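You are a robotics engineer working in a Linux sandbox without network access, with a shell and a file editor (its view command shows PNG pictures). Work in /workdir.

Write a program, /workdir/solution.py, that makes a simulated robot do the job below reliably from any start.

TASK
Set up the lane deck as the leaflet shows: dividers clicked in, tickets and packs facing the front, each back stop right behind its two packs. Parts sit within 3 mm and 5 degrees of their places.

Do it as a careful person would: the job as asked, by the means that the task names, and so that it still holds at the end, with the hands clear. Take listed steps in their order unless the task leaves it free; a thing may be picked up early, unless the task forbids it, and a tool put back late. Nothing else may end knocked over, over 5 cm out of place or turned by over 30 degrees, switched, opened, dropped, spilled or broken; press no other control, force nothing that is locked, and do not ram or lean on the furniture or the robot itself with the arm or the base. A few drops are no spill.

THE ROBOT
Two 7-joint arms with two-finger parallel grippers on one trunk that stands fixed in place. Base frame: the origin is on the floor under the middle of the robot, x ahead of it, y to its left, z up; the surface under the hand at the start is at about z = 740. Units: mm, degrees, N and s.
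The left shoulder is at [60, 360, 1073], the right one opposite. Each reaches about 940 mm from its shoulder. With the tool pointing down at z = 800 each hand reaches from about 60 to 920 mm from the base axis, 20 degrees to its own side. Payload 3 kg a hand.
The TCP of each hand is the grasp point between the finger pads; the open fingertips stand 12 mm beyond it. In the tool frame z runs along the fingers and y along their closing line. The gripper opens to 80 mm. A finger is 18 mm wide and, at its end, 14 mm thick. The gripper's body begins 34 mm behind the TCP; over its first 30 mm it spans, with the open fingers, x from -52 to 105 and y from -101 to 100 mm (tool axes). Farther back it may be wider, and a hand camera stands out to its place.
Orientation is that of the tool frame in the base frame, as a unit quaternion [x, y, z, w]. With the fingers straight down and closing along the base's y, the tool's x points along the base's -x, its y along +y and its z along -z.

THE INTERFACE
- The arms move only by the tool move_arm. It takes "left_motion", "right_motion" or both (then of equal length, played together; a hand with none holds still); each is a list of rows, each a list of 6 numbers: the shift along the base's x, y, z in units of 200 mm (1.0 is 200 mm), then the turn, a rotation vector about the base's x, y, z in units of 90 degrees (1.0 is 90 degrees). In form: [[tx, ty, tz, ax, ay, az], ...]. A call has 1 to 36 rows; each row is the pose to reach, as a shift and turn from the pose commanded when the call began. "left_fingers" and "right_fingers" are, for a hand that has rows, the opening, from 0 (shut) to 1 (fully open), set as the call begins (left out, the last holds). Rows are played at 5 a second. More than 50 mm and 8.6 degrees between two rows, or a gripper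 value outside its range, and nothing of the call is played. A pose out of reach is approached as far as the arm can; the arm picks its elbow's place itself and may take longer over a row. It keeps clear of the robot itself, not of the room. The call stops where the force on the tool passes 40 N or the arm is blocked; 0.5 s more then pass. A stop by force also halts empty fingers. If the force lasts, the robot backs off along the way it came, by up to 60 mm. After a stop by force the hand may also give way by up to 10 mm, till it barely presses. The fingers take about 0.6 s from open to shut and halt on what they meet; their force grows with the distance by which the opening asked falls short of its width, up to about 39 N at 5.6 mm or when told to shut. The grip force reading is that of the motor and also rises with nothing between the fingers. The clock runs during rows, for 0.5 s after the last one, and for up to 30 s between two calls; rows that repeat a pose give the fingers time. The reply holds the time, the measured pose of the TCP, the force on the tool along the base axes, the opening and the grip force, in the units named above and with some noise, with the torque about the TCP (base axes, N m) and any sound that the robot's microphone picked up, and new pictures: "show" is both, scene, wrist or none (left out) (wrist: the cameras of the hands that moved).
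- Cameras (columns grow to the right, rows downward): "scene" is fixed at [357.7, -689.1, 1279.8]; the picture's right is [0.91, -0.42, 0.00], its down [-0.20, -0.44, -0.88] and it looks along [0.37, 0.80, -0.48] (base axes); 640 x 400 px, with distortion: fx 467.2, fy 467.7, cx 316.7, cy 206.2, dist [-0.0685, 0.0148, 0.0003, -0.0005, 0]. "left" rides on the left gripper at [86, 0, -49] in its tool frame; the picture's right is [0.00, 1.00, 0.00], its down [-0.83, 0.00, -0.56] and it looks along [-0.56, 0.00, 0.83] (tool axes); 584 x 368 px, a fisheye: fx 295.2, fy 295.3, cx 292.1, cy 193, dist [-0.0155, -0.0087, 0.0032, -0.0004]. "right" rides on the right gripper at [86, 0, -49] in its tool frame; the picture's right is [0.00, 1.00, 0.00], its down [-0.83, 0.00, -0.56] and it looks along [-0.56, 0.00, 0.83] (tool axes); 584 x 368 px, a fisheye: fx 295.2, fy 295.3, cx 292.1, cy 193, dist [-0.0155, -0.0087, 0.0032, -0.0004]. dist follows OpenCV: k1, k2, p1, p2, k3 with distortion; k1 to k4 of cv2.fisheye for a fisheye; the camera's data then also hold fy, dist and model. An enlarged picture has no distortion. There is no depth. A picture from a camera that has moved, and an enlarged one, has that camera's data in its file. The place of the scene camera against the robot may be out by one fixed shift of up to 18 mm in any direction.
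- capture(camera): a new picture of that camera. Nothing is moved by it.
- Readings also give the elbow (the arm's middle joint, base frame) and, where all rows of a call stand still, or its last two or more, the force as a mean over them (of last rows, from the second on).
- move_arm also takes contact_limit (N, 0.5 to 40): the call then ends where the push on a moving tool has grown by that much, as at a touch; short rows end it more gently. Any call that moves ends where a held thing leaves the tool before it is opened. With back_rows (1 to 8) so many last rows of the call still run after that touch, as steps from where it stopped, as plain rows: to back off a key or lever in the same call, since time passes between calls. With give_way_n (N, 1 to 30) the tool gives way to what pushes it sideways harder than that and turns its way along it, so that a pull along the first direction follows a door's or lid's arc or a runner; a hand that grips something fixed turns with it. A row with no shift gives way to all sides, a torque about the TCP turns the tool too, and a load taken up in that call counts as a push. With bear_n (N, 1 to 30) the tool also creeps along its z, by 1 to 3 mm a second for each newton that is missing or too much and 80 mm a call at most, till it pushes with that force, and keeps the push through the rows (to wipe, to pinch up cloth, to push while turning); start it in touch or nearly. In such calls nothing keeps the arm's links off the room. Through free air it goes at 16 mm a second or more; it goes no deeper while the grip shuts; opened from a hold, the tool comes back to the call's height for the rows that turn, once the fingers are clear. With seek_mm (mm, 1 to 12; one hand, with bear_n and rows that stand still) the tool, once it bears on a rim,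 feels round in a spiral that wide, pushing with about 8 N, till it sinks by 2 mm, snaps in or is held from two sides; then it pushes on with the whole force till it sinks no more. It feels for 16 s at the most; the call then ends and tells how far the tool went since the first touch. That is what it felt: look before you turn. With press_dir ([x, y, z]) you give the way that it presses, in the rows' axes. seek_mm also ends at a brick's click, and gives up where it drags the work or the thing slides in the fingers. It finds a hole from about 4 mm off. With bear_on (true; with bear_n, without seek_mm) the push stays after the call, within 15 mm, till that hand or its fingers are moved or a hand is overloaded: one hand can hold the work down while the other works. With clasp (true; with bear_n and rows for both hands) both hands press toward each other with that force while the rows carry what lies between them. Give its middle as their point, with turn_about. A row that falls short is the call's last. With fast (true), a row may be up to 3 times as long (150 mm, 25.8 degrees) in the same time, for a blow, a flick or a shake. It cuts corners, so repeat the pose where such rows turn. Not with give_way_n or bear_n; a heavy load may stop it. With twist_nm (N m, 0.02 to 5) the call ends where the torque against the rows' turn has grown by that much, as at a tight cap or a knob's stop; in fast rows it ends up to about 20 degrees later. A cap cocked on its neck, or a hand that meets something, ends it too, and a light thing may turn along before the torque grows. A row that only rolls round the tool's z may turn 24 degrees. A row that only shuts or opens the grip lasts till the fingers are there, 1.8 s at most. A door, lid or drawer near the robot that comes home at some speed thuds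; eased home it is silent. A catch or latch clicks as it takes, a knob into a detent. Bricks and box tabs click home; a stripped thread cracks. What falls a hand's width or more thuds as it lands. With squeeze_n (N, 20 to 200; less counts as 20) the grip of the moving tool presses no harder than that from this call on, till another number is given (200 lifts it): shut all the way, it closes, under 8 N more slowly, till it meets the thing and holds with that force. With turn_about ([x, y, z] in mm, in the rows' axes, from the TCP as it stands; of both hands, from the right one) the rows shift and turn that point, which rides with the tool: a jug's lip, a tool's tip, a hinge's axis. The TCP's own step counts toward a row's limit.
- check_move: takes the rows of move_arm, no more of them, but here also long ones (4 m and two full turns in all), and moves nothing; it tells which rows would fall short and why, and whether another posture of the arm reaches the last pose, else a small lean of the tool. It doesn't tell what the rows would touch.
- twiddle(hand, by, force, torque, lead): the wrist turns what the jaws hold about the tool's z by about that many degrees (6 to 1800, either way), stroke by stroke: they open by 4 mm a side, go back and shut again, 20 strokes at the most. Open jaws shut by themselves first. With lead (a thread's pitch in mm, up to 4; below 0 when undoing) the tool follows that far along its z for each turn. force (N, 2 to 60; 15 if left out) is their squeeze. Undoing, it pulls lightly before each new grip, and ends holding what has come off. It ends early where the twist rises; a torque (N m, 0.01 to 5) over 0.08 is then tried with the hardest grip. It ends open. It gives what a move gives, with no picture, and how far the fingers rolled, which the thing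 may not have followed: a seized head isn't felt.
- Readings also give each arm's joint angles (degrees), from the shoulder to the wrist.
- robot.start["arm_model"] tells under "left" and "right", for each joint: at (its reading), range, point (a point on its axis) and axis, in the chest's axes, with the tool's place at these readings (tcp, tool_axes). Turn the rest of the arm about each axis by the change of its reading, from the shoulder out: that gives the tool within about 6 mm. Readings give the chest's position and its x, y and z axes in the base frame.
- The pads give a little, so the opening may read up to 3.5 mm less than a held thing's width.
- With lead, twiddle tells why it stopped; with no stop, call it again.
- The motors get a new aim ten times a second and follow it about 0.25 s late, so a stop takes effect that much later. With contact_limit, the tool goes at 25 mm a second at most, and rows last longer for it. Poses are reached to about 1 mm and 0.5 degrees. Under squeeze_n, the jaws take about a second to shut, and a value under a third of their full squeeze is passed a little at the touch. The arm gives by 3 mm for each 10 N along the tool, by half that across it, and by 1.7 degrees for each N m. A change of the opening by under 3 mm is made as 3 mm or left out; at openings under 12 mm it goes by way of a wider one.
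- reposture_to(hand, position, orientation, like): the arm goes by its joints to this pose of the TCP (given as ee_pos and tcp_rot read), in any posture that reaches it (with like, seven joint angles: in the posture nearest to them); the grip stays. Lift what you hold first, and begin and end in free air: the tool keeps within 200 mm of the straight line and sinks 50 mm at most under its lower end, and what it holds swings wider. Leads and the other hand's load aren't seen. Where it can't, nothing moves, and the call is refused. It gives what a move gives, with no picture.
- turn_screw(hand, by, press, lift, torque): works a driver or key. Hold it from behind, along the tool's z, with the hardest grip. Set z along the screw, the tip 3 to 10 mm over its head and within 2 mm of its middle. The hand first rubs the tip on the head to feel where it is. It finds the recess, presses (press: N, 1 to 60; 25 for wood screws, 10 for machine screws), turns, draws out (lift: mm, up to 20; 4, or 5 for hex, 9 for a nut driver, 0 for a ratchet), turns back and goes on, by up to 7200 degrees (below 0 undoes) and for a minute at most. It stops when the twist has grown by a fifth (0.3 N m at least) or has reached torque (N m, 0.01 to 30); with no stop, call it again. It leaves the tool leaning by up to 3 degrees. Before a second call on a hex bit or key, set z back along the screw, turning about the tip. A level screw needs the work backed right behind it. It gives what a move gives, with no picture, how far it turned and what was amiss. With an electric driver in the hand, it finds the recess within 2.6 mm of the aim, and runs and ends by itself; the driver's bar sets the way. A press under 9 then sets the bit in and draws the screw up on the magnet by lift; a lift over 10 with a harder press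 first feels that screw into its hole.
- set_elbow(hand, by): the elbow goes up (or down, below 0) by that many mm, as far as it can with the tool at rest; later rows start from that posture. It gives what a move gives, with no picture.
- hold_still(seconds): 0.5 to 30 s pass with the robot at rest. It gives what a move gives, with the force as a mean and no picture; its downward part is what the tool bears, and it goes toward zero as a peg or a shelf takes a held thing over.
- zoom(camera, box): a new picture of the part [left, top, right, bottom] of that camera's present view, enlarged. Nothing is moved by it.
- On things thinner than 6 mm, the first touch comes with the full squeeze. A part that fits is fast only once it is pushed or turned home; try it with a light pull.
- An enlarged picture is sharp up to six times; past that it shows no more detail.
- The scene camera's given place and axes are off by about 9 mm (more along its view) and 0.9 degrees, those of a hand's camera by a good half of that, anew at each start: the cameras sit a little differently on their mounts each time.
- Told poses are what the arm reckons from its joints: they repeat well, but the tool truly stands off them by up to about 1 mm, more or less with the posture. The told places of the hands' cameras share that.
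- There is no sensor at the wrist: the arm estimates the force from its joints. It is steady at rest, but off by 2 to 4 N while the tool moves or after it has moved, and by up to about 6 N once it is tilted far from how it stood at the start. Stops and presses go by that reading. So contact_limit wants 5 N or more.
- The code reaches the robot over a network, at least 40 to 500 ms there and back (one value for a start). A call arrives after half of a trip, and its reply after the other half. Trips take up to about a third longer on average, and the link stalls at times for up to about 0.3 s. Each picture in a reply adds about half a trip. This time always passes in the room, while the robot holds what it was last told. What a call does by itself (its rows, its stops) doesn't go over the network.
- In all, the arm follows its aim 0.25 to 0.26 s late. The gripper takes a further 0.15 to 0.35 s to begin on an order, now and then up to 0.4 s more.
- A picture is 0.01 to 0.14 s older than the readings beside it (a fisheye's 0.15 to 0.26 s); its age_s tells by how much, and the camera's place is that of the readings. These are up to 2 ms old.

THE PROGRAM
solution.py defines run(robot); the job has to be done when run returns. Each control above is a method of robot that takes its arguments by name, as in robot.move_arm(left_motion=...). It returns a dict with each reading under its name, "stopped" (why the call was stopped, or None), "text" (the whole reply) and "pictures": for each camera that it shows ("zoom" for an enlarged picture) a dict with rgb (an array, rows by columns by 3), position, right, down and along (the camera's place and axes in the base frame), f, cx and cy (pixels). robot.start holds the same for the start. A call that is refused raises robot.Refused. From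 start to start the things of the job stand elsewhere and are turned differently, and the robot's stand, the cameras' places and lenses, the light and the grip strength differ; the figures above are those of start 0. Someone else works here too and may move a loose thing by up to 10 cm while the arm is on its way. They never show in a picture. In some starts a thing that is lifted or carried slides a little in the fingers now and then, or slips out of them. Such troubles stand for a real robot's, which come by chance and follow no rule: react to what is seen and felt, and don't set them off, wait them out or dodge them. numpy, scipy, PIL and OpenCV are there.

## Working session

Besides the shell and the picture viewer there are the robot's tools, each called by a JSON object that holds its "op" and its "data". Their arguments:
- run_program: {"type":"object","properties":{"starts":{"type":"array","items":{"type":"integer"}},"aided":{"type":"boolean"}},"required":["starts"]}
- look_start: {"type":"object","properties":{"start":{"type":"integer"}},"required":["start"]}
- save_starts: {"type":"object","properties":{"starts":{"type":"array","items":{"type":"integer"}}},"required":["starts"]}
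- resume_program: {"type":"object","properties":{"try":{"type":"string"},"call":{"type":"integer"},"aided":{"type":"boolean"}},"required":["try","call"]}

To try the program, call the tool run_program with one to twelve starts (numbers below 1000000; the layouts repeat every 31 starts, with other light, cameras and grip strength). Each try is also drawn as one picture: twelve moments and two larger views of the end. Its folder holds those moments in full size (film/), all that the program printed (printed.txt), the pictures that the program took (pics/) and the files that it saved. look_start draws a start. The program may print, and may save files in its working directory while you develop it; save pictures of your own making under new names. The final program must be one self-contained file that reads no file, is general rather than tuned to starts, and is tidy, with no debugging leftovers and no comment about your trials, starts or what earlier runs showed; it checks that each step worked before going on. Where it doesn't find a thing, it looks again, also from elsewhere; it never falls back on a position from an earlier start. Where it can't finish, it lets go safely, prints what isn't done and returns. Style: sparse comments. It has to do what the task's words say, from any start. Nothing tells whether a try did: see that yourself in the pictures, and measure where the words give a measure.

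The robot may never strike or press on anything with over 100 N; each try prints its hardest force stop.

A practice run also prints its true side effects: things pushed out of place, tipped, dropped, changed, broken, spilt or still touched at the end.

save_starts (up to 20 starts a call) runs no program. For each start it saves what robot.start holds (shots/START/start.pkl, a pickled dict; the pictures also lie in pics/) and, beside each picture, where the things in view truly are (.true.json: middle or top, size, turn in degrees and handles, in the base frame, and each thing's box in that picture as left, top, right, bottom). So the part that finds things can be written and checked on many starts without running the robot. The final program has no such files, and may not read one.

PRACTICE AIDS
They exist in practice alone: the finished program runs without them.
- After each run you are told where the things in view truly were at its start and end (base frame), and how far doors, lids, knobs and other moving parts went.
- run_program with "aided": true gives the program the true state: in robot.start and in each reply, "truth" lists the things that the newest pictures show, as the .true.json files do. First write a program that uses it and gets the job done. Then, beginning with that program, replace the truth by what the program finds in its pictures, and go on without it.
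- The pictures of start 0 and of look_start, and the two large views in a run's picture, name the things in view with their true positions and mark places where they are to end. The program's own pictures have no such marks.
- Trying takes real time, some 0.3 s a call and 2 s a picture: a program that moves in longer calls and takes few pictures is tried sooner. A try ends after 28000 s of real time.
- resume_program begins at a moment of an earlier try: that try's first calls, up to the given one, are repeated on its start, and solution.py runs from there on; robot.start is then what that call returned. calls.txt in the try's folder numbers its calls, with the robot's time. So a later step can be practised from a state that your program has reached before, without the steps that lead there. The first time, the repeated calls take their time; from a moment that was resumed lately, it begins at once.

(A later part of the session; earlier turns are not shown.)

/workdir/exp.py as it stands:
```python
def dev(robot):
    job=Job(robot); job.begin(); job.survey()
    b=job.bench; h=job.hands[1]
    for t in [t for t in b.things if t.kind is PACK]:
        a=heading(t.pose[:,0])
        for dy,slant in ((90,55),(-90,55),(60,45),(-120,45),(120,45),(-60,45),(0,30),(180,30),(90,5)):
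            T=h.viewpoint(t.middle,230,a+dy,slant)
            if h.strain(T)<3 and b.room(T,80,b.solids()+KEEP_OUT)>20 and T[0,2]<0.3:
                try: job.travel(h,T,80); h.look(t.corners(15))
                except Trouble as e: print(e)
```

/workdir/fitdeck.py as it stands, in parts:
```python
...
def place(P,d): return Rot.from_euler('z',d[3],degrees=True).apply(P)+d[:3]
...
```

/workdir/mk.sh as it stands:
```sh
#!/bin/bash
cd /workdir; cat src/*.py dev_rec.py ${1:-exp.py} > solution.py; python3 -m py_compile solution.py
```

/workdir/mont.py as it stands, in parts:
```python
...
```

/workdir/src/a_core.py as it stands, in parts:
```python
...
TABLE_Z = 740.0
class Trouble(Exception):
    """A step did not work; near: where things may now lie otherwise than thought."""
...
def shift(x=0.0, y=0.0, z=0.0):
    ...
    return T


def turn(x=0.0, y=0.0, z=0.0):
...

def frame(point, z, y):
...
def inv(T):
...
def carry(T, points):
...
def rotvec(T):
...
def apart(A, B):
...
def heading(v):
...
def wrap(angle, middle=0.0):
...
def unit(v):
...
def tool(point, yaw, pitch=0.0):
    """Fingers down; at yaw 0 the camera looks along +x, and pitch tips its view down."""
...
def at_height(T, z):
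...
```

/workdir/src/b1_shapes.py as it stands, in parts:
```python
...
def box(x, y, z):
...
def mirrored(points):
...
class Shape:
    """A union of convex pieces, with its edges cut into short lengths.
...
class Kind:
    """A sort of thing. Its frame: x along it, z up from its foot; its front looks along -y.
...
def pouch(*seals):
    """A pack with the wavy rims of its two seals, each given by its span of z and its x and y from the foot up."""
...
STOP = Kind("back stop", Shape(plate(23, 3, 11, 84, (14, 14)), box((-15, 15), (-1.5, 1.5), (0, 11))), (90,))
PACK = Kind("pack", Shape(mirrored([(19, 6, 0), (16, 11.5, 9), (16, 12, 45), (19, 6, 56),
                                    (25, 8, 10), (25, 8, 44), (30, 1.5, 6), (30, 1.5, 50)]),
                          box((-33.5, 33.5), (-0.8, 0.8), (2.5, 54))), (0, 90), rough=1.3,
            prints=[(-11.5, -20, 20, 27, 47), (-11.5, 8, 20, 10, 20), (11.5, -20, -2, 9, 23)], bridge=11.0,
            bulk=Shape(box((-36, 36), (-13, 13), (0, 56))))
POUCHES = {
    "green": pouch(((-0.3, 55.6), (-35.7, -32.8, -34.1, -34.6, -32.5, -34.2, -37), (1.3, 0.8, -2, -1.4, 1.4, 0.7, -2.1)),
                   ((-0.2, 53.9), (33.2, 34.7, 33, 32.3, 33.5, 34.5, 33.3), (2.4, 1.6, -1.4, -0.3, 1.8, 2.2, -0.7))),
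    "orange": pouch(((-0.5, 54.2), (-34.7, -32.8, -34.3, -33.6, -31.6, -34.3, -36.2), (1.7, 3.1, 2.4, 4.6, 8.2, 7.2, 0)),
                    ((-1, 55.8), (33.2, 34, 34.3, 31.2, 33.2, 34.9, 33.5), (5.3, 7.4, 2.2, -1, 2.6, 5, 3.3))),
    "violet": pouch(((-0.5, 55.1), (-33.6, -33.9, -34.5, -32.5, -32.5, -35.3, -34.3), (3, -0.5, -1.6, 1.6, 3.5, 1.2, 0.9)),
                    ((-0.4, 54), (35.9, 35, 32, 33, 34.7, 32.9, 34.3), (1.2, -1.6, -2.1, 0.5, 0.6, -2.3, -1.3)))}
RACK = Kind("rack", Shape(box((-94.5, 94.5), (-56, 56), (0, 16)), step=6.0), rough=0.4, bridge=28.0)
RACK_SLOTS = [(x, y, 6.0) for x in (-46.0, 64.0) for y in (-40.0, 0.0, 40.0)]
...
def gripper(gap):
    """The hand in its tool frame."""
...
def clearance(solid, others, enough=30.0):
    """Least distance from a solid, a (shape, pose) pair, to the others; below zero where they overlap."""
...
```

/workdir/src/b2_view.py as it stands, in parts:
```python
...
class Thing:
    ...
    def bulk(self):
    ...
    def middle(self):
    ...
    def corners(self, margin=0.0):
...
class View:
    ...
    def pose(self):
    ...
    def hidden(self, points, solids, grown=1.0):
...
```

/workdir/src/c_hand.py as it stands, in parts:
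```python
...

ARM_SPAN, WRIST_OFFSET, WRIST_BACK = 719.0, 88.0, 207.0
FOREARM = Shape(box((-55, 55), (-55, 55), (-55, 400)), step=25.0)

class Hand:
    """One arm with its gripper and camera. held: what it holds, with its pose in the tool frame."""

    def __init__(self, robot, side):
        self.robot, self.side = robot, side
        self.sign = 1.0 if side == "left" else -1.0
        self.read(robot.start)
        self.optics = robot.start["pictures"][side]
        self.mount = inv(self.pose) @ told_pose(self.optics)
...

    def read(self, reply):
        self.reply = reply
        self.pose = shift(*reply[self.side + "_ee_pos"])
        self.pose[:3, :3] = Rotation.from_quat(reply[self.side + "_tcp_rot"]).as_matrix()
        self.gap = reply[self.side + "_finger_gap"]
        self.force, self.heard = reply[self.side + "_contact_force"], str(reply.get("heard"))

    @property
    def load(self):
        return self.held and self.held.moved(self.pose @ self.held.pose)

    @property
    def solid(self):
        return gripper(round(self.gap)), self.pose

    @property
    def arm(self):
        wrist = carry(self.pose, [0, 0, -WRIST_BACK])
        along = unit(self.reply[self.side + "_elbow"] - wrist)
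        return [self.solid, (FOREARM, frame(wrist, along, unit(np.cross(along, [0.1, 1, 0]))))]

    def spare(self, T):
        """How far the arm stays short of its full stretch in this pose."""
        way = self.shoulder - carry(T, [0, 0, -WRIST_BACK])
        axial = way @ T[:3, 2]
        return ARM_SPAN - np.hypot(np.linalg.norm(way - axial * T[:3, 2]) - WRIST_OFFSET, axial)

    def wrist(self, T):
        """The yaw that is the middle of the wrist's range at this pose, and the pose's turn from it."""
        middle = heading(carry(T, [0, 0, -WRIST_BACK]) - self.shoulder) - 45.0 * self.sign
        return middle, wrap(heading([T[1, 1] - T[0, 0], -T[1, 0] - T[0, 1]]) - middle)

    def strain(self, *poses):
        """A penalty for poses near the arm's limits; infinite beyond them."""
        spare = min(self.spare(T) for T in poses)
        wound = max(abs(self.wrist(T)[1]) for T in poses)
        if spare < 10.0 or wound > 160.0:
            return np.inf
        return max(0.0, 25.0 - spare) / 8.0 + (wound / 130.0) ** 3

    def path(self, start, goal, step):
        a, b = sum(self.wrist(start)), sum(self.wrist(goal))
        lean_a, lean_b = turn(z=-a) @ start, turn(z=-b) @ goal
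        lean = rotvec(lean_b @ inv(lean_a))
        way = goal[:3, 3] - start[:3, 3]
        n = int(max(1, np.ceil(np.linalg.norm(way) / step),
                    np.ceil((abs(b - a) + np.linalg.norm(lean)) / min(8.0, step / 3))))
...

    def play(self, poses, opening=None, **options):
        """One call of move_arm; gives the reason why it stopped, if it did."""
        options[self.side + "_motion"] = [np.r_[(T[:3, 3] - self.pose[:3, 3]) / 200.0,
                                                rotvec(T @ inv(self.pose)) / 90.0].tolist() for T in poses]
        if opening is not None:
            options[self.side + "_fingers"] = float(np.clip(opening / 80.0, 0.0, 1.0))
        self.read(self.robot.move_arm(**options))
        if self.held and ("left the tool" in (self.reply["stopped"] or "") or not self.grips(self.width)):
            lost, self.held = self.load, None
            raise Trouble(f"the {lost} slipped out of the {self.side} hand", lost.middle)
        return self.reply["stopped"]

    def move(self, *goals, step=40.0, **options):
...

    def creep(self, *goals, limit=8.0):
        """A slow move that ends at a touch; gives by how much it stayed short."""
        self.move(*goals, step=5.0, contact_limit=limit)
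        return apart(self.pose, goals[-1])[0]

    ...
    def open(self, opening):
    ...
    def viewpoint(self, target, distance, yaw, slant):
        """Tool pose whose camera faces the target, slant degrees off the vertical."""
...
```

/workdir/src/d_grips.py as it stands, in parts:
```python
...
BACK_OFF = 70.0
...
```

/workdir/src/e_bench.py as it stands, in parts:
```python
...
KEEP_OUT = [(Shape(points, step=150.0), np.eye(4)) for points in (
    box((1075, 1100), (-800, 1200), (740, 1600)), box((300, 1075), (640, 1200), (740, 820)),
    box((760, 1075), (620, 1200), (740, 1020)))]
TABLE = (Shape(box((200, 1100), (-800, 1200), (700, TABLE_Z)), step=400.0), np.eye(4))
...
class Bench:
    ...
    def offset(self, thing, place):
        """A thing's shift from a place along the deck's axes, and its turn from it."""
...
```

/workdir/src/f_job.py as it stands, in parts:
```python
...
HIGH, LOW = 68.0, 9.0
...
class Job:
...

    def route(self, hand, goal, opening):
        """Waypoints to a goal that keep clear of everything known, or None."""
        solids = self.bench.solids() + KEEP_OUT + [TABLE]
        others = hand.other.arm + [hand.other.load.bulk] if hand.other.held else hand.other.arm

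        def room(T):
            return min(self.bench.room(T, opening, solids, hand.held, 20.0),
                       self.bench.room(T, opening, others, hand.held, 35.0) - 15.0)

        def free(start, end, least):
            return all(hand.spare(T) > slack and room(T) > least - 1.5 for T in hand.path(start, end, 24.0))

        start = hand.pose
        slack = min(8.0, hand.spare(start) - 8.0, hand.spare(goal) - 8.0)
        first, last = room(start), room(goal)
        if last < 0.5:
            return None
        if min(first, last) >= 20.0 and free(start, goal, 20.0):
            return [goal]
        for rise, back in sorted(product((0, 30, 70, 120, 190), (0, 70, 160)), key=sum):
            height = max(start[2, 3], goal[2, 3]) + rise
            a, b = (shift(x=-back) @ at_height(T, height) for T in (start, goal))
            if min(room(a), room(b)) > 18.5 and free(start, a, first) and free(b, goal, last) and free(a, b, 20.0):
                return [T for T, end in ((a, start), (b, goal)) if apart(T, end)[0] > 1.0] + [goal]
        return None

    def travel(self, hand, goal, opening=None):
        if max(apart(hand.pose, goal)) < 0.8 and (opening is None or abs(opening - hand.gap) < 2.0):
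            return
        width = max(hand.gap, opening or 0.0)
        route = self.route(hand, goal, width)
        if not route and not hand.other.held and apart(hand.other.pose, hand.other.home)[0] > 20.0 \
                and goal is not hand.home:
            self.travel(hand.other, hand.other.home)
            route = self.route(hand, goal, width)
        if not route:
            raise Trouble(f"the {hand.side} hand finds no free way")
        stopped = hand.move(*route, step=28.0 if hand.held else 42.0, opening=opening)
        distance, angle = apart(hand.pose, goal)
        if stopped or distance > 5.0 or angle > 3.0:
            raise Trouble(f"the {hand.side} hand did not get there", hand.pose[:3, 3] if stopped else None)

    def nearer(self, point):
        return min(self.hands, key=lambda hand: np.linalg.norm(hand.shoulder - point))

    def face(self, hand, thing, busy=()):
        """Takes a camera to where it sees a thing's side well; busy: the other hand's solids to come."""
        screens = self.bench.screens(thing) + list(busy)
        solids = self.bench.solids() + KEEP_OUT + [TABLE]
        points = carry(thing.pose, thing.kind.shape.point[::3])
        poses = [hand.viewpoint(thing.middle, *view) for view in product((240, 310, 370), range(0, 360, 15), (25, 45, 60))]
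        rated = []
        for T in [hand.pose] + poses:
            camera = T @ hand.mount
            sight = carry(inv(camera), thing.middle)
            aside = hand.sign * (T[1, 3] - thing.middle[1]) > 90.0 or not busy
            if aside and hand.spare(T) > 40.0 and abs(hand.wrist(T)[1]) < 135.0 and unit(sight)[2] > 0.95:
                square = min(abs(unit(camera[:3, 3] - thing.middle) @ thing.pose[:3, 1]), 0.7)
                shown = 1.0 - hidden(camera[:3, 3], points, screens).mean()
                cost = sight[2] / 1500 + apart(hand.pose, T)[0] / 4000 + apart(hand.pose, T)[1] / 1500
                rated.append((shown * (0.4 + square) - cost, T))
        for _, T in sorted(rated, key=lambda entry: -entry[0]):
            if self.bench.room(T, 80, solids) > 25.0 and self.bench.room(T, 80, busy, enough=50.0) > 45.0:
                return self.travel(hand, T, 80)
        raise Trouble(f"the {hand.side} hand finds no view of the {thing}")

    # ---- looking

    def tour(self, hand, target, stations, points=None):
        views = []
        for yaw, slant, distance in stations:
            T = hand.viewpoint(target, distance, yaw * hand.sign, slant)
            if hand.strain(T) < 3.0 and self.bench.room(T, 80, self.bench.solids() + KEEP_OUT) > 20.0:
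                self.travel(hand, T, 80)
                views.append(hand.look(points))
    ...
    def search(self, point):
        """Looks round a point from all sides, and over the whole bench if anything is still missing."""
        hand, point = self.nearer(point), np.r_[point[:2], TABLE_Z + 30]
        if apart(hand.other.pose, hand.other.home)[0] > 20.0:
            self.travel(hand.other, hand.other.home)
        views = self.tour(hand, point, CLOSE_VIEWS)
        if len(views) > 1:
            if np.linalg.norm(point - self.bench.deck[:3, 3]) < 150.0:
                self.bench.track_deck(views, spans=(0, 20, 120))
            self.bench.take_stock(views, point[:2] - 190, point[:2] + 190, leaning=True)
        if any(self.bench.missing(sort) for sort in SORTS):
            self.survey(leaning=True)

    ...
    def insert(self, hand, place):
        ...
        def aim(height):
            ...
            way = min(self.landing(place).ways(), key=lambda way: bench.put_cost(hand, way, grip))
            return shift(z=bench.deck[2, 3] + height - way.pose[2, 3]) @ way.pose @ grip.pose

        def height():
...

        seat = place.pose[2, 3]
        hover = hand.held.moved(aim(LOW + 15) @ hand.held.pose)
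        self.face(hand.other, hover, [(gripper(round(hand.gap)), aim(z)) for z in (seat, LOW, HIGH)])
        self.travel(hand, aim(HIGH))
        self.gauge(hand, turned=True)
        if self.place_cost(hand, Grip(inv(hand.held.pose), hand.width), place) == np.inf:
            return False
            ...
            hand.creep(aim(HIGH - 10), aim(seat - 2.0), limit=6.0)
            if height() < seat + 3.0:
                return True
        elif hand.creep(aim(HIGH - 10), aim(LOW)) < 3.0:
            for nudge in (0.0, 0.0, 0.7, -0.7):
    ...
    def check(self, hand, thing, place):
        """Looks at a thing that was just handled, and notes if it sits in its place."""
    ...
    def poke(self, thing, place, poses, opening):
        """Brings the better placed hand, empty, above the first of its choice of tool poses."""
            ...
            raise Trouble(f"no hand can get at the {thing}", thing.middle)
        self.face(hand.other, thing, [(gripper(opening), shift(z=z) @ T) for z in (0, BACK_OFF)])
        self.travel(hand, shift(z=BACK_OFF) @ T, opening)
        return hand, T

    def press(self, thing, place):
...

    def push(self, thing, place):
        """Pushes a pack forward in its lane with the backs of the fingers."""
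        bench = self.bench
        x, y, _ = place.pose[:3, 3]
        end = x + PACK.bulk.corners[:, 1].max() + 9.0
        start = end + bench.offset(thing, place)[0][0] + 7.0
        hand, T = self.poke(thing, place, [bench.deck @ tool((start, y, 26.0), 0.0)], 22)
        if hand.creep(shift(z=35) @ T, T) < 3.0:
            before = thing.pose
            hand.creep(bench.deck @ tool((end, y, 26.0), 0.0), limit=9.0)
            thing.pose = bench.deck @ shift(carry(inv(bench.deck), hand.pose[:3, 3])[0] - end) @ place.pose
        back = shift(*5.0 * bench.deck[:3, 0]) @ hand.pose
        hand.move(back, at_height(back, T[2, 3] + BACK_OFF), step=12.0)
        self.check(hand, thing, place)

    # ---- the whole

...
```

```bash
cd /workdir && python3 - <<'E'
def sub(f,a,b,n=1):
    s=open(f).read(); assert s.count(a)==n,(f,a,s.count(a)); open(f,'w').write(s.replace(a,b))
A='src/b1_shapes.py'; H='src/c_hand.py'; F='src/f_job.py'
sub(A,'''mirrored([(19, 6, 0), (16, 11.5, 9), (16, 12, 45), (19, 6, 56),
                                    (25, 8, 10), (25, 8, 44), (30, 1.5, 6), (30, 1.5, 50)]),
                          box((-33.5, 33.5), (-0.8, 0.8), (2.5, 54))), (0, 90), rough=1.3,''','''mirrored([(17.5, 4.5, 0), (17, 11.5, 8), (16, 11.3, 43.5), (16, 4.5, 54.5),
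                                    (23.5, 8, 12), (23.5, 8, 45.5), (28, 1.5, 4.5), (27, 1.5, 47)]),
                          box((-33.5, 33.5), (-0.8, 0.8), (0, 56))), (0, 90), rough=0.9,''')
s=open(A).read()
a=s.index('POUCHES = {'); b=s.index('RACK = Kind(')
s=s[:a]+'''POUCHES = {
    "green": pouch(((-0.3, 55.6), (-35.7, -32.8, -34.1, -34.6, -32.5, -34.2, -37), (1.3, 0.8, -2, -1.4, 1.4, 0.7, -2)),
                   ((-0.2, 53.9), (33.2, 34.7, 33, 32.3, 33.5, 34.5, 33.3), (2.4, 1.6, -1.4, -0.3, 1.8, 2.2, -0.7))),
    "orange": pouch(((-0.5, 54.2), (-34.7, -32.8, -34.3, -33.6, -31.6, -34.3, -36.2), (1.7, 3, 2.4, 4.6, 8.2, 7.2, 0)),
                    ((-1, 55.8), (33.2, 34, 34.3, 31.2, 33.2, 34.9, 33.5), (5.3, 7.4, 2.2, -1, 2.6, 5, 3.3))),
    "violet": pouch(((-0.5, 55), (-33.6, -33.9, -34.5, -32.5, -32.5, -35.3, -34.3), (3, -0.5, -1.6, 1.6, 3.5, 1.2, 1)),
                    ((-0.4, 54), (35.9, 35, 32, 33, 34.7, 32.9, 34.3), (1.2, -1.6, -2.1, 0.5, 0.6, -2.3, -1.3)))}
'''+s[b:]
open(A,'w').write(s)
s=open(H).read()
a=s.index('ARM_SPAN'); b=s.index('class Hand:')
s=s[:a]+'''UPPER_ARM, LOWER_ARM, ELBOW_KINK, WRIST_OFFSET, WRIST_BACK = 326.6, 392.8, 12.1, 88.0, 207.0
FOREARM = Shape(box((-55, 55), (-55, 55), (-55, 400)), step=25.0)


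def forearm(wrist, elbow):
    along = unit(elbow - wrist)
    return FOREARM, frame(wrist, along, unit(np.cross(along, [0.1, 1, 0])))


class Posture:
    """How an arm stands at a tool pose, with its elbow up.

    spare: how far it stays short of its full stretch. swivel, bend, roll: the wrist's three joints,
    the last from the middle of its range.
    """

    def __init__(self, shoulder, T):
        z, flange = T[:3, 2], carry(T, [0, 0, -WRIST_BACK])
        way = flange - shoulder
        self.spare = UPPER_ARM + LOWER_ARM - np.hypot(np.linalg.norm(way - way @ z * z) - WRIST_OFFSET, way @ z)
        out = unit(way - way @ z * z)
        for _ in range(3):
            way = flange - WRIST_OFFSET * out - shoulder
            span, side = np.linalg.norm(way), unit(np.cross(Z, way))
            dip = np.arccos(np.clip((span ** 2 + LOWER_ARM ** 2 - UPPER_ARM ** 2) / (2 * span * LOWER_ARM), -1, 1))
            line, along = (np.cos(a) * way / span + np.sin(a) * np.cross(side, way / span)
                           for a in (dip, dip + np.radians(ELBOW_KINK)))
            out = unit(along - along @ z * z)
        self.forearm = forearm(flange, shoulder + way - LOWER_ARM * line)
        hinge = np.cross(out, z)
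        self.swivel = heading([hinge @ side, np.cross(side, hinge) @ along])
        self.bend = np.degrees(np.arccos(along @ z))
        self.roll = wrap(heading([-T[:3, 0] @ out, -T[:3, 0] @ hinge]) + 45.0 * np.sign(shoulder[1]))


'''+s[b:]
a=s.index('    @property\n    def arm(self):'); b=s.index('    def play(')
s=s[:a]+'''    @property
    def arm(self):
        return [self.solid, forearm(carry(self.pose, [0, 0, -WRIST_BACK]), np.array(self.reply[self.side + "_elbow"]))]

    def posture(self, T):
        return Posture(self.shoulder, T)

    def spare(self, T):
        return self.posture(T).spare

    def strain(self, *poses):
        """A penalty for poses near the arm's limits; infinite beyond them."""
        worst = 0.0
        for arm in map(self.posture, poses):
            if arm.spare < 10.0 or abs(arm.roll) > 158.0 or arm.bend < 10.0 or abs(arm.swivel) > 125.0:
                return np.inf
            worst = max(worst, max(0.0, 25.0 - arm.spare) / 8.0 + (abs(arm.roll) / 130.0) ** 3
                        + max(0.0, 22.0 - arm.bend) / 8.0)
        return worst

    def path(self, start, goal, step):
        """Poses along a straight line; the tool turns the way round that the wrist allows."""
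        a, b = (heading([T[1, 1] - T[0, 0], -T[1, 0] - T[0, 1]]) for T in (start, goal))
        b = wrap(b, a + self.posture(goal).roll - self.posture(start).roll)
        lean_a, lean_b = rotvec(start @ inv(tool(0 * X, a))), rotvec(goal @ inv(tool(0 * X, b)))
        way = goal[:3, 3] - start[:3, 3]
        n = int(max(1, np.ceil(np.linalg.norm(way) / step),
                    np.ceil((abs(b - a) + np.linalg.norm(lean_b - lean_a)) / min(8.0, step / 3))))
        return [shift(*start[:3, 3] + s * way) @ turn(*lean_a + s * (lean_b - lean_a)) @ tool(0 * X, a + s * (b - a))
                for s in (np.r_[0.4 / n, np.arange(1, n) / n, 1 - 0.4 / n, 1.0] if n > 1 else [1.0])]

'''+s[b:]
open(H,'w').write(s)
E
cat > t20.py <<'E'
from off import *
st=pickle.load(open('shots/16/start.pkl','rb'))
def fk(side,q):
    m=st['arm_model'][side]; T=np.eye(4)
    for p,ax,a,b in zip(m['point'],m['axis'],m['at'],q):
        T=T@shift(*p)@turn(*(np.array(ax)*(b-a)))@shift(*-np.array(p))
    U=shift(*m['tcp']); U[:3,:3]=np.array(m['tool_axes']).T
    return shift(*st['chest position'])@T@U
for side,q in (('right',[35.4,21.1,-5.3,129.2,90.5,42.1,-49.8]),('right',[22.2,-3.6,6.8,121,.5,62.7,28.8]),('left',[-3.3,-5.8,.1,123.4,.1,62.4,-3.1]),('left',[20,20,0,100,60,40,-100]),('left',[20,20,0,100,-60,30,100]),('right',[20,50,0,40,-30,80,-190])):
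    T=fk(side,q); p=Posture(np.array([60,360*(1 if side=='left' else -1),1073.]),T)
    print(side,q[4:],T[:3,3],'swivel %.0f bend %.0f roll %.0f (J7+45=%.0f) spare %.0f'%(p.swivel,p.bend,p.roll,q[6]+45,p.spare))
T=tool((600,100,800),30); h=Hand(type('R',(),{'start':st}),'left'); print(h.posture(T).roll,h.posture(tool((600,100,800),60)).roll)
t0=time.time(); [h.posture(T) for _ in range(1000)]; print(time.time()-t0)
E
python3 t20.py; python3 t17.py
```

```text
right [90.5, 42.1, -49.8] [508.   -19.54 859.88] swivel 91 bend 41 roll 6 (J7+45=-5) spare 307
right [0.5, 62.7, 28.8] [ 522.01 -102.58 1082.97] swivel 0 bend 63 roll -74 (J7+45=74) spare 228
left [0.1, 62.4, -3.1] [ 575.81  388.45 1084.27] swivel -0 bend 62 roll 42 (J7+45=42) spare 238
left [60, 40, -100] [ 725.79   56.96 1085.6 ] swivel -61 bend 40 roll -56 (J7+45=-55) spare 158
left [-60, 30, 100] [ 768.89  126.95 1098.08] swivel 62 bend 30 roll 147 (J7+45=145) spare 159
right [-30, 80, -190] [ 845.47 -174.54 1132.34] swivel -30 bend 80 roll 145 (J7+45=-145) spare 6
100.69719402298261 130.69719402298261
0.28269433975219727
017_start33 rms [ 0.7   0.58 29.54  0.87] max [  1.62   1.39 179.66   0.98] minsup [0.64 0.73 0.73 0.74]
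017_start54 rms [ 1.03  0.42 29.32  0.86] max [  2.9    1.03 178.3    0.99] minsup [0.65 0.66 0.68 0.7 ]
76 violet pack err [ 0.58  0.29 -0.16] tilt 0.3 0 0.84
78 check violet pack err [ 0.46 -0.85  0.52] tilt 0.3 0 0.8
82 orange pack err [ 0.62 -1.14  0.01] tilt 0.1 0 0.83
84 check orange pack err [ 0.52 -1.16  0.69] tilt 1.5 0 0.88
86 check orange pack err [-0.32 -0.43  0.57] tilt 0.5 0 0.6
90 green pack err [ 0.46 -0.65 -0.34] tilt 1.1 1 0.93
92 check green pack err [ 1.13 -2.1  -0.45] tilt 0.2 0 0.7
96 green pack err [-0.18 -1.3  -0.09] tilt 1.3 1 0.8
98 check green pack err [ 0.75 -1.85 -0.48] tilt 0.5 0 0.72
100 check green pack err [ 1.05 -0.21  0.24] tilt 1.5 0 0.65
104 orange pack err [ 0.7  -1.46  0.11] tilt 0.3 1 0.78
106 orange pack err [ 0.92 -1.56 -0.25] tilt 5.6 5 0.78
```

```bash
cd /workdir && python3 - <<'E'
def sub(f,a,b,n=1):
    s=open(f).read(); assert s.count(a)==n,(f,a,s.count(a)); open(f,'w').write(s.replace(a,b))
def between(f,a,b,new):
    s=open(f).read(); i=s.index(a); j=s.index(b,i); open(f,'w').write(s[:i]+new+s[j:])
H='src/c_hand.py'; F='src/f_job.py'
between(F,'    def route(self','    def nearer(','''    def route(self, hand, goal, opening):
        """Waypoints to a goal that keep clear of everything known, or None."""
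        solids = self.bench.solids() + KEEP_OUT + [TABLE]
        others = hand.other.arm + [hand.other.load.bulk] if hand.other.held else hand.other.arm

        def room(T):
            return min(self.bench.room(T, opening, solids, hand.held, 20.0),
                       self.bench.room(T, opening, others, hand.held, 35.0) - 15.0,
                       clearance(hand.posture(T).forearm, others + [self.bench.leaflet.solid]))

        def free(start, end, least):
            return all(hand.posture(T).margin > slack and room(T) > least - 1.5 for T in hand.path(start, end, 24.0))

        start = hand.pose
        slack = min(0.0, hand.posture(start).margin - 8.0, hand.posture(goal).margin - 8.0)
        first, last = room(start), room(goal)
        if last < 0.5:
            return None
        if min(first, last) >= 20.0 and free(start, goal, 20.0):
            return [goal]
        for rise, back in sorted(product((0, 30, 70, 120, 190), (0, 70, 160)), key=sum):
            height = max(start[2, 3], goal[2, 3]) + rise
            a, b = (shift(x=-back) @ at_height(T, height) for T in (start, goal))
            if min(room(a), room(b)) > 18.5 and free(start, a, first) and free(b, goal, last) and free(a, b, 20.0):
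                return [T for T, end in ((a, start), (b, goal)) if apart(T, end)[0] > 1.0] + [goal]
        return None

    def travel(self, hand, goal, opening=None):
        if max(apart(hand.pose, goal)) < 0.8 and (opening is None or abs(opening - hand.gap) < 2.0):
            return
        width = max(hand.gap, opening or 0.0)
        route = self.route(hand, goal, width)
        if not route and not hand.other.held and goal is not hand.home:
            self.retire(hand.other)
            route = self.route(hand, goal, width)
        if not route:
            raise Trouble(f"the {hand.side} hand finds no free way")
        stopped = hand.move(*route, step=28.0 if hand.held else 42.0, opening=opening)
        distance, angle = apart(hand.pose, goal)
        if hand.reply["stopped"]:
            raise Trouble(f"the {hand.side} hand met something on its way", hand.pose[:3, 3])
        if stopped or distance > 5.0 or angle > 3.0:
            hand.unwind()
            raise Trouble(f"the {hand.side} hand did not get there")

    def retire(self, hand):
        if apart(hand.pose, hand.home)[0] > 20.0:
            self.travel(hand, hand.home)

''')
between(F,'    def face(self','    # ---- looking','''    def face(self, hand, thing, busy=()):
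        """Takes a camera to where it sees a thing's side well; busy: the other hand's tool poses to come."""
        busy = [solid for T in busy for solid in ((gripper(round(hand.other.gap)), T), hand.other.posture(T).forearm)]
        screens = self.bench.screens(thing) + busy
        solids = self.bench.solids() + KEEP_OUT + [TABLE]
        points = carry(thing.pose, thing.kind.shape.point[::3])
        stations = product((240, 310, 370), range(0, 360, 15), (25, 45, 60))
        rated = []
        for T in [hand.pose] + [hand.viewpoint(thing.middle, *station) for station in stations]:
            camera = T @ hand.mount
            sight = carry(inv(camera), thing.middle)
            aside = hand.sign * (T[1, 3] - thing.middle[1]) > 90.0 or not busy
            if aside and unit(sight)[2] > 0.95 and hand.posture(T).margin > 18.0:
                square = min(abs(unit(camera[:3, 3] - thing.middle) @ thing.pose[:3, 1]), 0.7)
                shown = 1.0 - hidden(camera[:3, 3], points, screens).mean()
                cost = sight[2] / 1500 + apart(hand.pose, T)[0] / 4000 + apart(hand.pose, T)[1] / 1500
                rated.append((shown * (0.4 + square) - cost, T))
        for _, T in sorted(rated, key=lambda entry: -entry[0]):
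            if self.bench.room(T, 80, solids) > 25.0 and self.bench.room(T, 80, busy, enough=50.0) > 45.0 \\
                    and clearance(hand.posture(T).forearm, busy) > 25.0 and (not busy or self.route(hand, T, 80)):
                return self.travel(hand, T, 80)
        raise Trouble(f"the {hand.side} hand finds no view of the {thing}")

''')
sub(F,'self.travel(hand.other, hand.other.home)\n            views += self.tour(hand, deck','self.retire(hand.other)\n            views += self.tour(hand, deck')
sub(F,'self.travel(hand.other, hand.other.home)\n            views += self.tour(hand, (690','self.retire(hand.other)\n            views += self.tour(hand, (690')
sub(F,'''        if apart(hand.other.pose, hand.other.home)[0] > 20.0:
            self.travel(hand.other, hand.other.home)
''','''        self.retire(hand.other)
''')
sub(F,'''        self.face(hand.other, hover, [(gripper(round(hand.gap)), aim(z)) for z in (seat, LOW, HIGH)])
        self.travel(hand, aim(HIGH))
''','''        self.travel(hand, aim(HIGH))
        self.face(hand.other, hover, [aim(z) for z in (seat, LOW, HIGH)])
''')
sub(F,'''        self.face(hand.other, thing, [(gripper(opening), shift(z=z) @ T) for z in (0, BACK_OFF)])
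        self.travel(hand, shift(z=BACK_OFF) @ T, opening)
''','''        self.travel(hand, shift(z=BACK_OFF) @ T, opening)
        self.face(hand.other, thing, [T, hand.pose])
''')
sub(F,'''            if height() < seat + 3.0:
                return True
        elif''','''            if height() < seat + 4.0:
                return True
        elif''')
between(F,'    def push(self','    # ---- the whole','''    def push(self, thing, place):
        """Pushes a pack forward to its place with the sides of the fingers."""
        bench = self.bench
        end = place.pose[:3, 3] + [PACK.bulk.corners[:, 1].max() + 9.0, 0.0, 26.0]
        touch = end + bench.offset(thing, place)[0] * [1.0, 0.7, 0.0]
        hand, T = self.poke(thing, place, [bench.deck @ tool(touch + 7.0 * X, 0.0)], 22)
        if hand.creep(shift(z=35) @ T, T) < 3.0:
            hand.creep(bench.deck @ tool(touch, 0.0), bench.deck @ tool(end, 0.0), limit=9.0)
            thing.pose = bench.deck @ shift(*(carry(inv(bench.deck), hand.pose[:3, 3]) - end) * X) @ place.pose
        back = shift(*5.0 * bench.deck[:3, 0]) @ hand.pose
        hand.move(back, at_height(back, T[2, 3] + BACK_OFF), step=12.0)
        self.check(hand, thing, place)

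''')
sub(H,'''np.sign(shoulder[1]))
''','''np.sign(shoulder[1]))
        self.margin = min(self.spare - 10.0, 158.0 - abs(self.roll), 2.0 * (self.bend - 10.0), 125.0 - abs(self.swivel))
''')
sub(H,'''    spare: how far it stays short of its full stretch. swivel, bend, roll: the wrist's three joints,
    the last from the middle of its range.
''','''    spare: how far it stays short of its full stretch. swivel, bend, roll: the wrist's three joints,
    the last from the middle of its range. margin: the least leeway in any of these.
''')
between(H,'    def strain(self','    def path(','''    def strain(self, *poses):
        """A penalty for poses near the arm's limits; infinite beyond them."""
        return max(max(0.0, 15.0 - arm.margin) / 8.0 + (abs(arm.roll) / 130.0) ** 3 if arm.margin > 0.0 else np.inf
                   for arm in map(self.posture, poses))

''')
sub(H,'''    def creep(self''','''    def unwind(self):
        """Brings the arm, in free air, back into its usual posture."""
        joints = self.reply[self.side + "_joint angles"]
        if self.pose[2, 3] > TABLE_Z + 170.0 and (abs(joints[2]) > 45.0 or abs(joints[4]) > 130.0 or joints[5] < 5.0):
            self.read(self.robot.reposture_to(hand=self.side, position=self.home[:3, 3].tolist(),
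                                              orientation=Rotation.from_matrix(self.home[:3, :3]).as_quat().tolist(),
                                              like=self.robot.start[self.side + "_joint angles"]))

    def creep(self''')
E
grep -n "\.wrist(" src/*.py; : > exp.py; ./mk.sh; timeout 570 python3 t10.py 0 1 2 3 6 7 13 16 21 26
```

```text
0 0.97 dL0 dL0 dL1 dL0 fL1 fL1 fL0 pR0 pL0 pR1 pR0 pR0 pR1 sL2 sL1 sL0 3s
1 1.0 dL0 dL0 dL1 dL0 fL1 fL1 fL0 pR0 pR0 pR1 pR0 pR2 pR2 sL2 sL1 sL0 4s
2 0.92 dL0 dL24w52H dL0 dL0 [-20,2] fL1 fL1 fL1 pR0 pR0 pR0 pR1 pR0 pR0 [20,-2] sL0 sL0 sL0 5s
3 0.93 dR0 dL0 dL0 dL0 [-14,14] fL1 fL1 fL0 pR0 pR0 pL1 pR1 pR14w72S pR14w72S sL2 [14,-14] sL0 sL0 8s
6 0.97 dL0 dL0 dL0 dL0 [-79,10] fL1 fL1 fL0 pR0 pR0 pR2 pR0 pL10S pR14w72S sL1 sL0 [79,-10] sL1 8s
7 0.93 dL0 dL0 dL0 dL0 [-30,-2] fL1 fL1 fL0 pR0 pL0 pR0 pR0 pR2 pR1 sL0 [30,2] sL0 sL0 5s
13 0.95 dL1 dL1 dL24w52H dL0 [-49,8] fL1 fL1 fL0 pR0 pR0 pR0 pR0 pR1 pR0 sL2 [49,-8] sL2 sL0 5s
16 1.0 dL1 dL0 dL22w52H dL24w52H [-70,1] fL1 fL1 fL0 pR0 pR0 pR0 pR0 pR0 pR0 sL2 sL0 [70,-1] sL1 8s
21 1.0 dL2 dL24w52H dL1 dL0 fL1 fL1 fL0 pR0 pL0 pL0 pR1 pR2 pR0 sL0 sL0 sL0 6s
26 0.99 dL0 dL1 dL0 dL24w52H fL1 fL1 fL0 pR0 pR0 pR0 pR1 pR0 pR14w72S sL0 sL0 sL0 9s
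```

{"op": "run_program", "data": {"starts": [47,37,32], "aided": true}}

```text
start 47: the program ran to its end; ended at 399 s after 172 calls; force stops 0; side effects: ld divider0 is still touched; picture: runs/018_start47/film.png
truly, at the start (base frame, mm): aloe price fence middle [850.0, 396.0, 766.0], turned -69.0 degrees; back stop middle [852.0, 278.0, 788.0], turned -69.0 degrees; aloe mini wipes pack middle [572.0, -92.0, 768.0], turned -87.0 degrees; aloe mini wipes pack middle [719.0, -274.0, 768.0], turned -75.0 degrees; peach price fence middle [888.0, 410.0, 766.0], turned -69.0 degrees; back stop middle [890.0, 293.0, 788.0], turned -69.0 degrees; peach mini wipes pack middle [667.0, -111.0, 768.0], turned -61.0 degrees; peach mini wipes pack middle [545.0, -242.0, 768.0], turned -113.0 degrees; violet price fence middle [813.0, 381.0, 766.0], turned -69.0 degrees; back stop middle [927.0, 307.0, 788.0], turned -69.0 degrees; violet mini wipes pack middle [737.0, -97.0, 768.0], turned -98.0 degrees; violet mini wipes pack middle [647.0, -272.0, 768.0], turned -78.0 degrees; lane divider middle [632.0, 300.0, 745.0], turned 82.0 degrees; lane divider middle [618.0, 364.0, 766.0], turned -89.0 degrees; lane divider middle [642.0, 406.0, 766.0], turned -91.0 degrees; lane divider middle [684.0, 484.0, 745.0], turned 80.0 degrees
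truly, at the end (base frame, mm): aloe price fence middle [850.0, 396.0, 766.0], turned -69.0 degrees; back stop middle [852.0, 278.0, 788.0], turned -69.0 degrees; aloe mini wipes pack middle [572.0, -92.0, 768.0], turned -87.0 degrees; aloe mini wipes pack middle [719.0, -274.0, 768.0], turned -75.0 degrees; peach price fence middle [888.0, 410.0, 766.0], turned -69.0 degrees; back stop middle [890.0, 293.0, 788.0], turned -69.0 degrees; peach mini wipes pack middle [667.0, -111.0, 768.0], turned -61.0 degrees; peach mini wipes pack middle [545.0, -242.0, 768.0], turned -113.0 degrees; violet price fence middle [813.0, 381.0, 766.0], turned -69.0 degrees; back stop middle [927.0, 307.0, 788.0], turned -69.0 degrees; violet mini wipes pack middle [737.0, -97.0, 768.0], turned -98.0 degrees; violet mini wipes pack middle [647.0, -272.0, 768.0], turned -78.0 degrees; lane divider middle [483.0, 1.0, 884.0], turned 85.0 degrees; lane divider middle [624.0, -10.0, 784.0], turned -90.0 degrees; lane divider middle [624.0, 70.0, 784.0], turned -90.0 degrees; lane divider middle [624.0, 150.0, 784.0], turned -90.0 degrees
rt 2.4 F [1.8, -0.8, 8.1] gap 3.0
  ~ right   short 1.4 F [0.9, -1.4, 10.4] gap 3.0
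  ~ right   short 1.4 F [-0.2, -3.0, 14.0] gap 3.0
  ~ right   short 1.5 F [-0.7, -3.5, 15.6] gap 3.0
  ~ right   short 1.5 F [-1.6, -4.7, 18.9] gap 3.0
  ~ right   short 1.4 F [-0.7, -3.8, 19.8] gap 3.0
  ~ right   short 1.5 F [-1.8, -6.3, 21.7] gap 3.0
  ~ right   short 1.5 F [-1.9, -5.8, 24.9] gap 3.0
  ~ right   short 1.5 F [-2.2, -6.0, 26.6] gap 3.0
  ~ right  snap short 0.9 F [-5.7, -10.4, 28.4] gap 3.0
  ~ right   short 8.0 F [-3.1, -5.3, 15.2] gap 3.0
  click True
~ right   short 8.6 F [0.3, 2.9, -3.0] gap 15.0
    deck [-0.3 -0.  -0.1] 1.0 [0.5, 0.5]
    confirm divider views[40, 41] True [ 0.1 -0.1  1.2 -0.  -0.  -0.1] 0.79 ERR [0.3 0.1 0.5] y-0.3 tilt0
  CHECK divider 0.0 0.0 0.0 0.0 seated
pick <divider [632.6 300.6 745. ] h-8 u-0.12> <divider [  0.  120.   15.5] h0 u1.00> t=336
      confirm divider views[42] True [ 0.7 -0.1  0.4 -0.  -0.1 -0. ] 0.73 ERR [ 1.3  0.9 -0. ] y-0.0 tilt97
  grasp left <divider [633.3 300.9 745. ] h-8 u-0.12> grip(w52 at[-28.   0.  26.] in[0. 1. 0.]) t=340
      confirm divider views[43] True [-1.6  0.1 -0.7  0.   0.2  0. ] 0.95 ERR [-0.4  0.5 -0. ] y-0.2 tilt97
hand_over left grip(w3 at[20.5  0.  42.5] in[-0.5  0.  -0.9]) t=367
    inspect views[44, 45] [-0.9 -1.9  2.1 -5.5  0.2 -0.7] 0.78 ERR [ 1.5 -1.1  0.8] y26.9 tilt58
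put_down right <divider [  0.  120.   15.5] h0 u1.00> t=399
the left hand finds no free way
put_down right <divider [  0.  120.   15.5] h0 u1.00> t=399
the left hand finds no free way
put_down right <divider [  0.  120.   15.5] h0 u1.00> t=399
the left hand finds no free way
put_down right <divider [  0.  120.   15.5] h0 u1.00> t=399
the left hand finds no free way
put_down right <divider [  0.  120.   15.5] h0 u1.00> t=399
the left hand finds no free way
put_down right <divider [  0.  120.   15.5] h0 u1.00> t=399
the left hand finds no free way
put_down right <divider [  0.  120.   15.5] h0 u1.00> t=399
the left hand finds no free way
put_down right <divider [  0.  120.   15.5] h0 u1.00> t=399
the left hand finds no free way
put_down right <divider [  0.  120.   15.5] h0 u1.00> t=399
the left hand finds no free way
the left hand finds no free way
put_down right t=399
the left hand finds no free way
Not in place: divider, violet price fence, orange price fence, green price fence, violet pack, orange pack, green pack, violet pack, orange pack, green pack, back stop, back stop, back stop
real 562 sim 399.1 looks 46

start 37: the program ran to its end; ended at 474 s after 262 calls; force stops 0; side effects: ld pack20 is still touched; picture: runs/018_start37/film.png
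truly, at the start (base frame, mm): aloe price fence middle [854.0, 307.0, 766.0], turned -78.0 degrees; back stop middle [838.0, 192.0, 788.0], turned -78.0 degrees; aloe mini wipes pack middle [488.0, -115.0, 768.0], turned -112.0 degrees; aloe mini wipes pack middle [712.0, -325.0, 768.0], turned -95.0 degrees; peach price fence middle [894.0, 316.0, 766.0], turned -78.0 degrees; back stop middle [877.0, 200.0, 788.0], turned -78.0 degrees; peach mini wipes pack middle [688.0, -223.0, 768.0], turned -96.0 degrees; peach mini wipes pack middle [492.0, -216.0, 768.0], turned 66.0 degrees; violet price fence middle [815.0, 299.0, 766.0], turned -78.0 degrees; back stop middle [916.0, 208.0, 788.0], turned -78.0 degrees; violet mini wipes pack middle [597.0, -205.0, 768.0], turned -112.0 degrees; violet mini wipes pack middle [615.0, -340.0, 768.0], turned -57.0 degrees; lane divider middle [661.0, 195.0, 766.0], turned -108.0 degrees; lane divider middle [600.0, 255.0, 766.0], turned -94.0 degrees; lane divider middle [547.0, 309.0, 766.0], turned -91.0 degrees; lane divider middle [600.0, 389.0, 766.0], turned -100.0 degrees
truly, at the end (base frame, mm): aloe price fence middle [555.0, 90.0, 778.0], turned -90.0 degrees; back stop middle [759.0, 200.0, 788.0], turned -78.0 degrees; aloe mini wipes pack middle [488.0, -115.0, 768.0], turned -112.0 degrees; aloe mini wipes pack middle [712.0, -325.0, 768.0], turned -95.0 degrees; peach price fence middle [556.0, 10.0, 778.0], turned -90.0 degrees; back stop middle [798.0, 208.0, 788.0], turned -78.0 degrees; peach mini wipes pack middle [688.0, -223.0, 768.0], turned -96.0 degrees; peach mini wipes pack middle [492.0, -216.0, 768.0], turned 66.0 degrees; violet price fence middle [555.0, -70.0, 778.0], turned -90.0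 degrees; back stop middle [837.0, 217.0, 788.0], turned -78.0 degrees; violet mini wipes pack middle [578.0, -71.0, 863.0], turned -89.0 degrees; violet mini wipes pack middle [615.0, -340.0, 768.0], turned -57.0 degrees; lane divider middle [624.0, -30.0, 784.0], turned -90.0 degrees; lane divider middle [624.0, 130.0, 784.0], turned -90.0 degrees; lane divider middle [624.0, 50.0, 784.0], turned -90.0 degrees; lane divider middle [624.0, -110.0, 784.0], turned -90.0 degrees
3] 0.89 [0.2, 0.1]
      inspect views[72, 73] [-0.1  0.2  0.2  0.5  0.8  0.1] 0.9 ERR [-0.6  1.1  0.8] y0.6 tilt0
      deck [-0.1  0.1 -0.1] 0.9 [0.0, 0.0]
      inspect views[74, 75] [ 0.3  0.2 -0.2  0.6 -0.2  0.4] 0.86 ERR [-0.2  1.3  0. ] y0.5 tilt1
      deck [ 0.2 -0.2  0.1] 1.0 [0.1, 0.0]
      inspect views[76, 77] [-0.2 -0.1  0.  -0.   0.3 -0.1] 0.85 ERR [-0.7  1.3  0.9] y-0.0 tilt2
  ~ left stopped in row 6 (left hand): the force on the tool changed by as much  short 13.6 F [0.1, 1.3, 2.0] gap 3.8
      deck [-0.2  0.1 -0.1] 0.85 [0.0, 0.0]
      inspect views[78, 79] [ 0.1  0.2 -0.2  0.3 -0.1 -0. ] 0.88 ERR [-0.3  1.3 -0.2] y0.0 tilt1
    deck [ 0.3 -0.1  0.1] 1.0 [0.1, 0.1]
    confirm green price fence views[80, 81] True [ 1.5 -1.2  0.1  0.2 -0.6 -0.8] 0.92 ERR [-0.7 -0.6  0.4] y-0.2 tilt0
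  CHECK green price fence 0.0 0.0 0.0 0.0 seated
pick <violet pack [ 597.2 -204.1  768. ] h-112 u1.00> <violet pack [-46. -80.  28.] h-90 u1.00> t=448
      confirm violet pack views[82] True [ 0.6  0.3  0.  -0.  -0.   0. ] 0.95 ERR [0.3 0.2 0. ] y-0.2 tilt0
  grasp right <violet pack [ 597.3 -204.8  768. ] h-112 u1.00> grip(w26 at[ 0.  0. 47.] in[ 0.  0. -1.]) t=453
      confirm violet pack views[83] True [-1.3 -0.4  0.   0.  -0.  -1. ] 0.79 ERR [0.4 1.5 0. ] y-1.1 tilt0
insert right <violet pack [-46. -80.  28.] h-90 u1.00> t=469
the left hand finds no view of the violet pack
insert right <violet pack [-46. -80.  28.] h-90 u1.00> t=474
the left hand finds no view of the violet pack
insert right <violet pack [-46. -80.  28.] h-90 u1.00> t=474
the left hand finds no view of the violet pack
insert right <violet pack [-46. -80.  28.] h-90 u1.00> t=474
the left hand finds no view of the violet pack
insert right <violet pack [-46. -80.  28.] h-90 u1.00> t=474
the left hand finds no view of the violet pack
insert right <violet pack [-46. -80.  28.] h-90 u1.00> t=474
the left hand finds no view of the violet pack
insert right <violet pack [-46. -80.  28.] h-90 u1.00> t=474
the left hand finds no view of the violet pack
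insert right <violet pack [-46. -80.  28.] h-90 u1.00> t=474
the left hand finds no view of the violet pack
insert right <violet pack [-46. -80.  28.] h-90 u1.00> t=474
the left hand finds no view of the violet pack
the left hand finds no free way
put_down right t=474
the left hand finds no free way
Not in place: violet pack, orange pack, green pack, violet pack, orange pack, green pack, back stop, back stop, back stop
real 739 sim 474.4 looks 84

start 32: the program ran to its end; ended at 507 s after 252 calls; force stops 0; side effects: none; picture: runs/018_start32/film.png
truly, at the start (base frame, mm): aloe price fence middle [778.0, 299.0, 766.0], turned -59.0 degrees; back stop middle [800.0, 184.0, 788.0], turned -59.0 degrees; aloe mini wipes pack middle [539.0, -185.0, 768.0], turned -138.0 degrees; aloe mini wipes pack middle [730.0, -336.0, 768.0], turned -60.0 degrees; peach price fence middle [812.0, 319.0, 766.0], turned -59.0 degrees; back stop middle [834.0, 204.0, 788.0], turned -59.0 degrees; peach mini wipes pack middle [693.0, -184.0, 768.0], turned -99.0 degrees; peach mini wipes pack middle [503.0, -335.0, 768.0], turned -59.0 degrees; violet price fence middle [744.0, 278.0, 766.0], turned -59.0 degrees; back stop middle [869.0, 225.0, 788.0], turned -59.0 degrees; violet mini wipes pack middle [747.0, -178.0, 768.0], turned 91.0 degrees; violet mini wipes pack middle [617.0, -325.0, 768.0], turned -91.0 degrees; lane divider middle [610.0, 207.0, 766.0], turned -74.0 degrees; lane divider middle [618.0, 270.0, 766.0], turned -88.0 degrees; lane divider middle [581.0, 312.0, 766.0], turned -91.0 degrees; lane divider middle [612.0, 370.0, 766.0], turned -93.0 degrees
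truly, at the end (base frame, mm): aloe price fence middle [555.0, 90.0, 778.0], turned -90.0 degrees; back stop middle [797.0, 182.0, 788.0], turned -59.0 degrees; aloe mini wipes pack middle [539.0, -185.0, 768.0], turned -138.0 degrees; aloe mini wipes pack middle [730.0, -336.0, 768.0], turned -60.0 degrees; peach price fence middle [555.0, 9.0, 778.0], turned -90.0 degrees; back stop middle [832.0, 203.0, 788.0], turned -60.0 degrees; peach mini wipes pack middle [693.0, -184.0, 768.0], turned -99.0 degrees; peach mini wipes pack middle [503.0, -335.0, 768.0], turned -59.0 degrees; violet price fence middle [556.0, -70.0, 778.0], turned -90.0 degrees; back stop middle [866.0, 223.0, 788.0], turned -60.0 degrees; violet mini wipes pack middle [747.0, -178.0, 768.0], turned 91.0 degrees; violet mini wipes pack middle [480.0, -80.0, 768.0], turned -90.0 degrees; lane divider middle [624.0, -30.0, 784.0], turned -90.0 degrees; lane divider middle [624.0, 130.0, 784.0], turned -90.0 degrees; lane divider middle [624.0, 50.0, 784.0], turned -90.0 degrees; lane divider middle [624.0, -110.0, 784.0], turned -90.0 degrees
e views[69] True [-0.1 -0.1 -0.  -0.   0.  -0.4] 0.85 ERR [-0.9 -0.5 -0. ] y-0.8 tilt0
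insert left <green price fence [-68.  80.  10.] h-90 u1.00> t=417
      deck [-0.1  0.2 -0. ] 0.96 [0.1, 0.1]
      inspect views[70, 71] [-0.4  0.2  0.1  0.2  0.4 -0.4] 0.84 ERR [ 0.3 -0.   0.5] y-0.8 tilt0
      deck [ 0.4 -0.   0.1] 0.9 [0.0, 0.1]
      inspect views[72, 73] [-0.3  0.7  0.1  0.7  0.3  0.7] 0.76 ERR [-0.1  0.2  0.4] y-0.1 tilt0
      deck [ 0.1 -0.1 -0.1] 1.0 [0.0, 0.0]
      inspect views[74, 75] [0.1 0.3 0.1 0.4 0.1 0.3] 0.76 ERR [-0.2  0.8  0.4] y0.5 tilt1
    deck [-0.6 -0.1  0. ] 1.0 [0.2, 0.2]
    confirm green price fence views[76, 77] True [ 0.5 -1.2 -1.2 -1.1 -0.5 -0.6] 0.92 ERR [-0.3 -0.9 -0.4] y-0.4 tilt0
  CHECK green price fence 0.0 0.0 0.0 0.0 seated
pick <violet pack [ 618.2 -325.2  768. ] h-91 u1.00> <violet pack [-46. -80.  28.] h-90 u1.00> t=444
      confirm violet pack views[78] True [-0.9 -0.1 -0.   0.   0.  -0.1] 0.98 ERR [1.1 0.7 0. ] y-0.1 tilt0
  grasp right <violet pack [ 618.1 -324.3  768. ] h-91 u1.00> grip(w26 at[ 0.  0. 47.] in[ 0.  0. -1.]) t=450
      confirm violet pack views[79] True [-0.4  0.2  0.   0.  -0.  -0.6] 0.76 ERR [1.3 1.1 0. ] y-0.7 tilt0
insert right <violet pack [-46. -80.  28.] h-90 u1.00> t=467
the left hand finds no view of the violet pack
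insert right <violet pack [-46. -80.  28.] h-90 u1.00> t=474
the left hand finds no view of the violet pack
insert right <violet pack [-46. -80.  28.] h-90 u1.00> t=474
the left hand finds no view of the violet pack
insert right <violet pack [-46. -80.  28.] h-90 u1.00> t=474
the left hand finds no view of the violet pack
insert right <violet pack [-46. -80.  28.] h-90 u1.00> t=474
the left hand finds no view of the violet pack
insert right <violet pack [-46. -80.  28.] h-90 u1.00> t=474
the left hand finds no view of the violet pack
insert right <violet pack [-46. -80.  28.] h-90 u1.00> t=474
the left hand finds no view of the violet pack
insert right <violet pack [-46. -80.  28.] h-90 u1.00> t=474
the left hand finds no view of the violet pack
insert right <violet pack [-46. -80.  28.] h-90 u1.00> t=474
the left hand finds no view of the violet pack
the left hand finds no free way
put_down right t=474
  ~ right stopped in row 12 (right hand): the force on the tool changed by as mu  short 4.4 F [0.6, 1.4, 1.1] gap 25.5
Not in place: violet pack, orange pack, green pack, violet pack, orange pack, green pack, back stop, back stop, back stop
real 757 sim 506.8 looks 80
```

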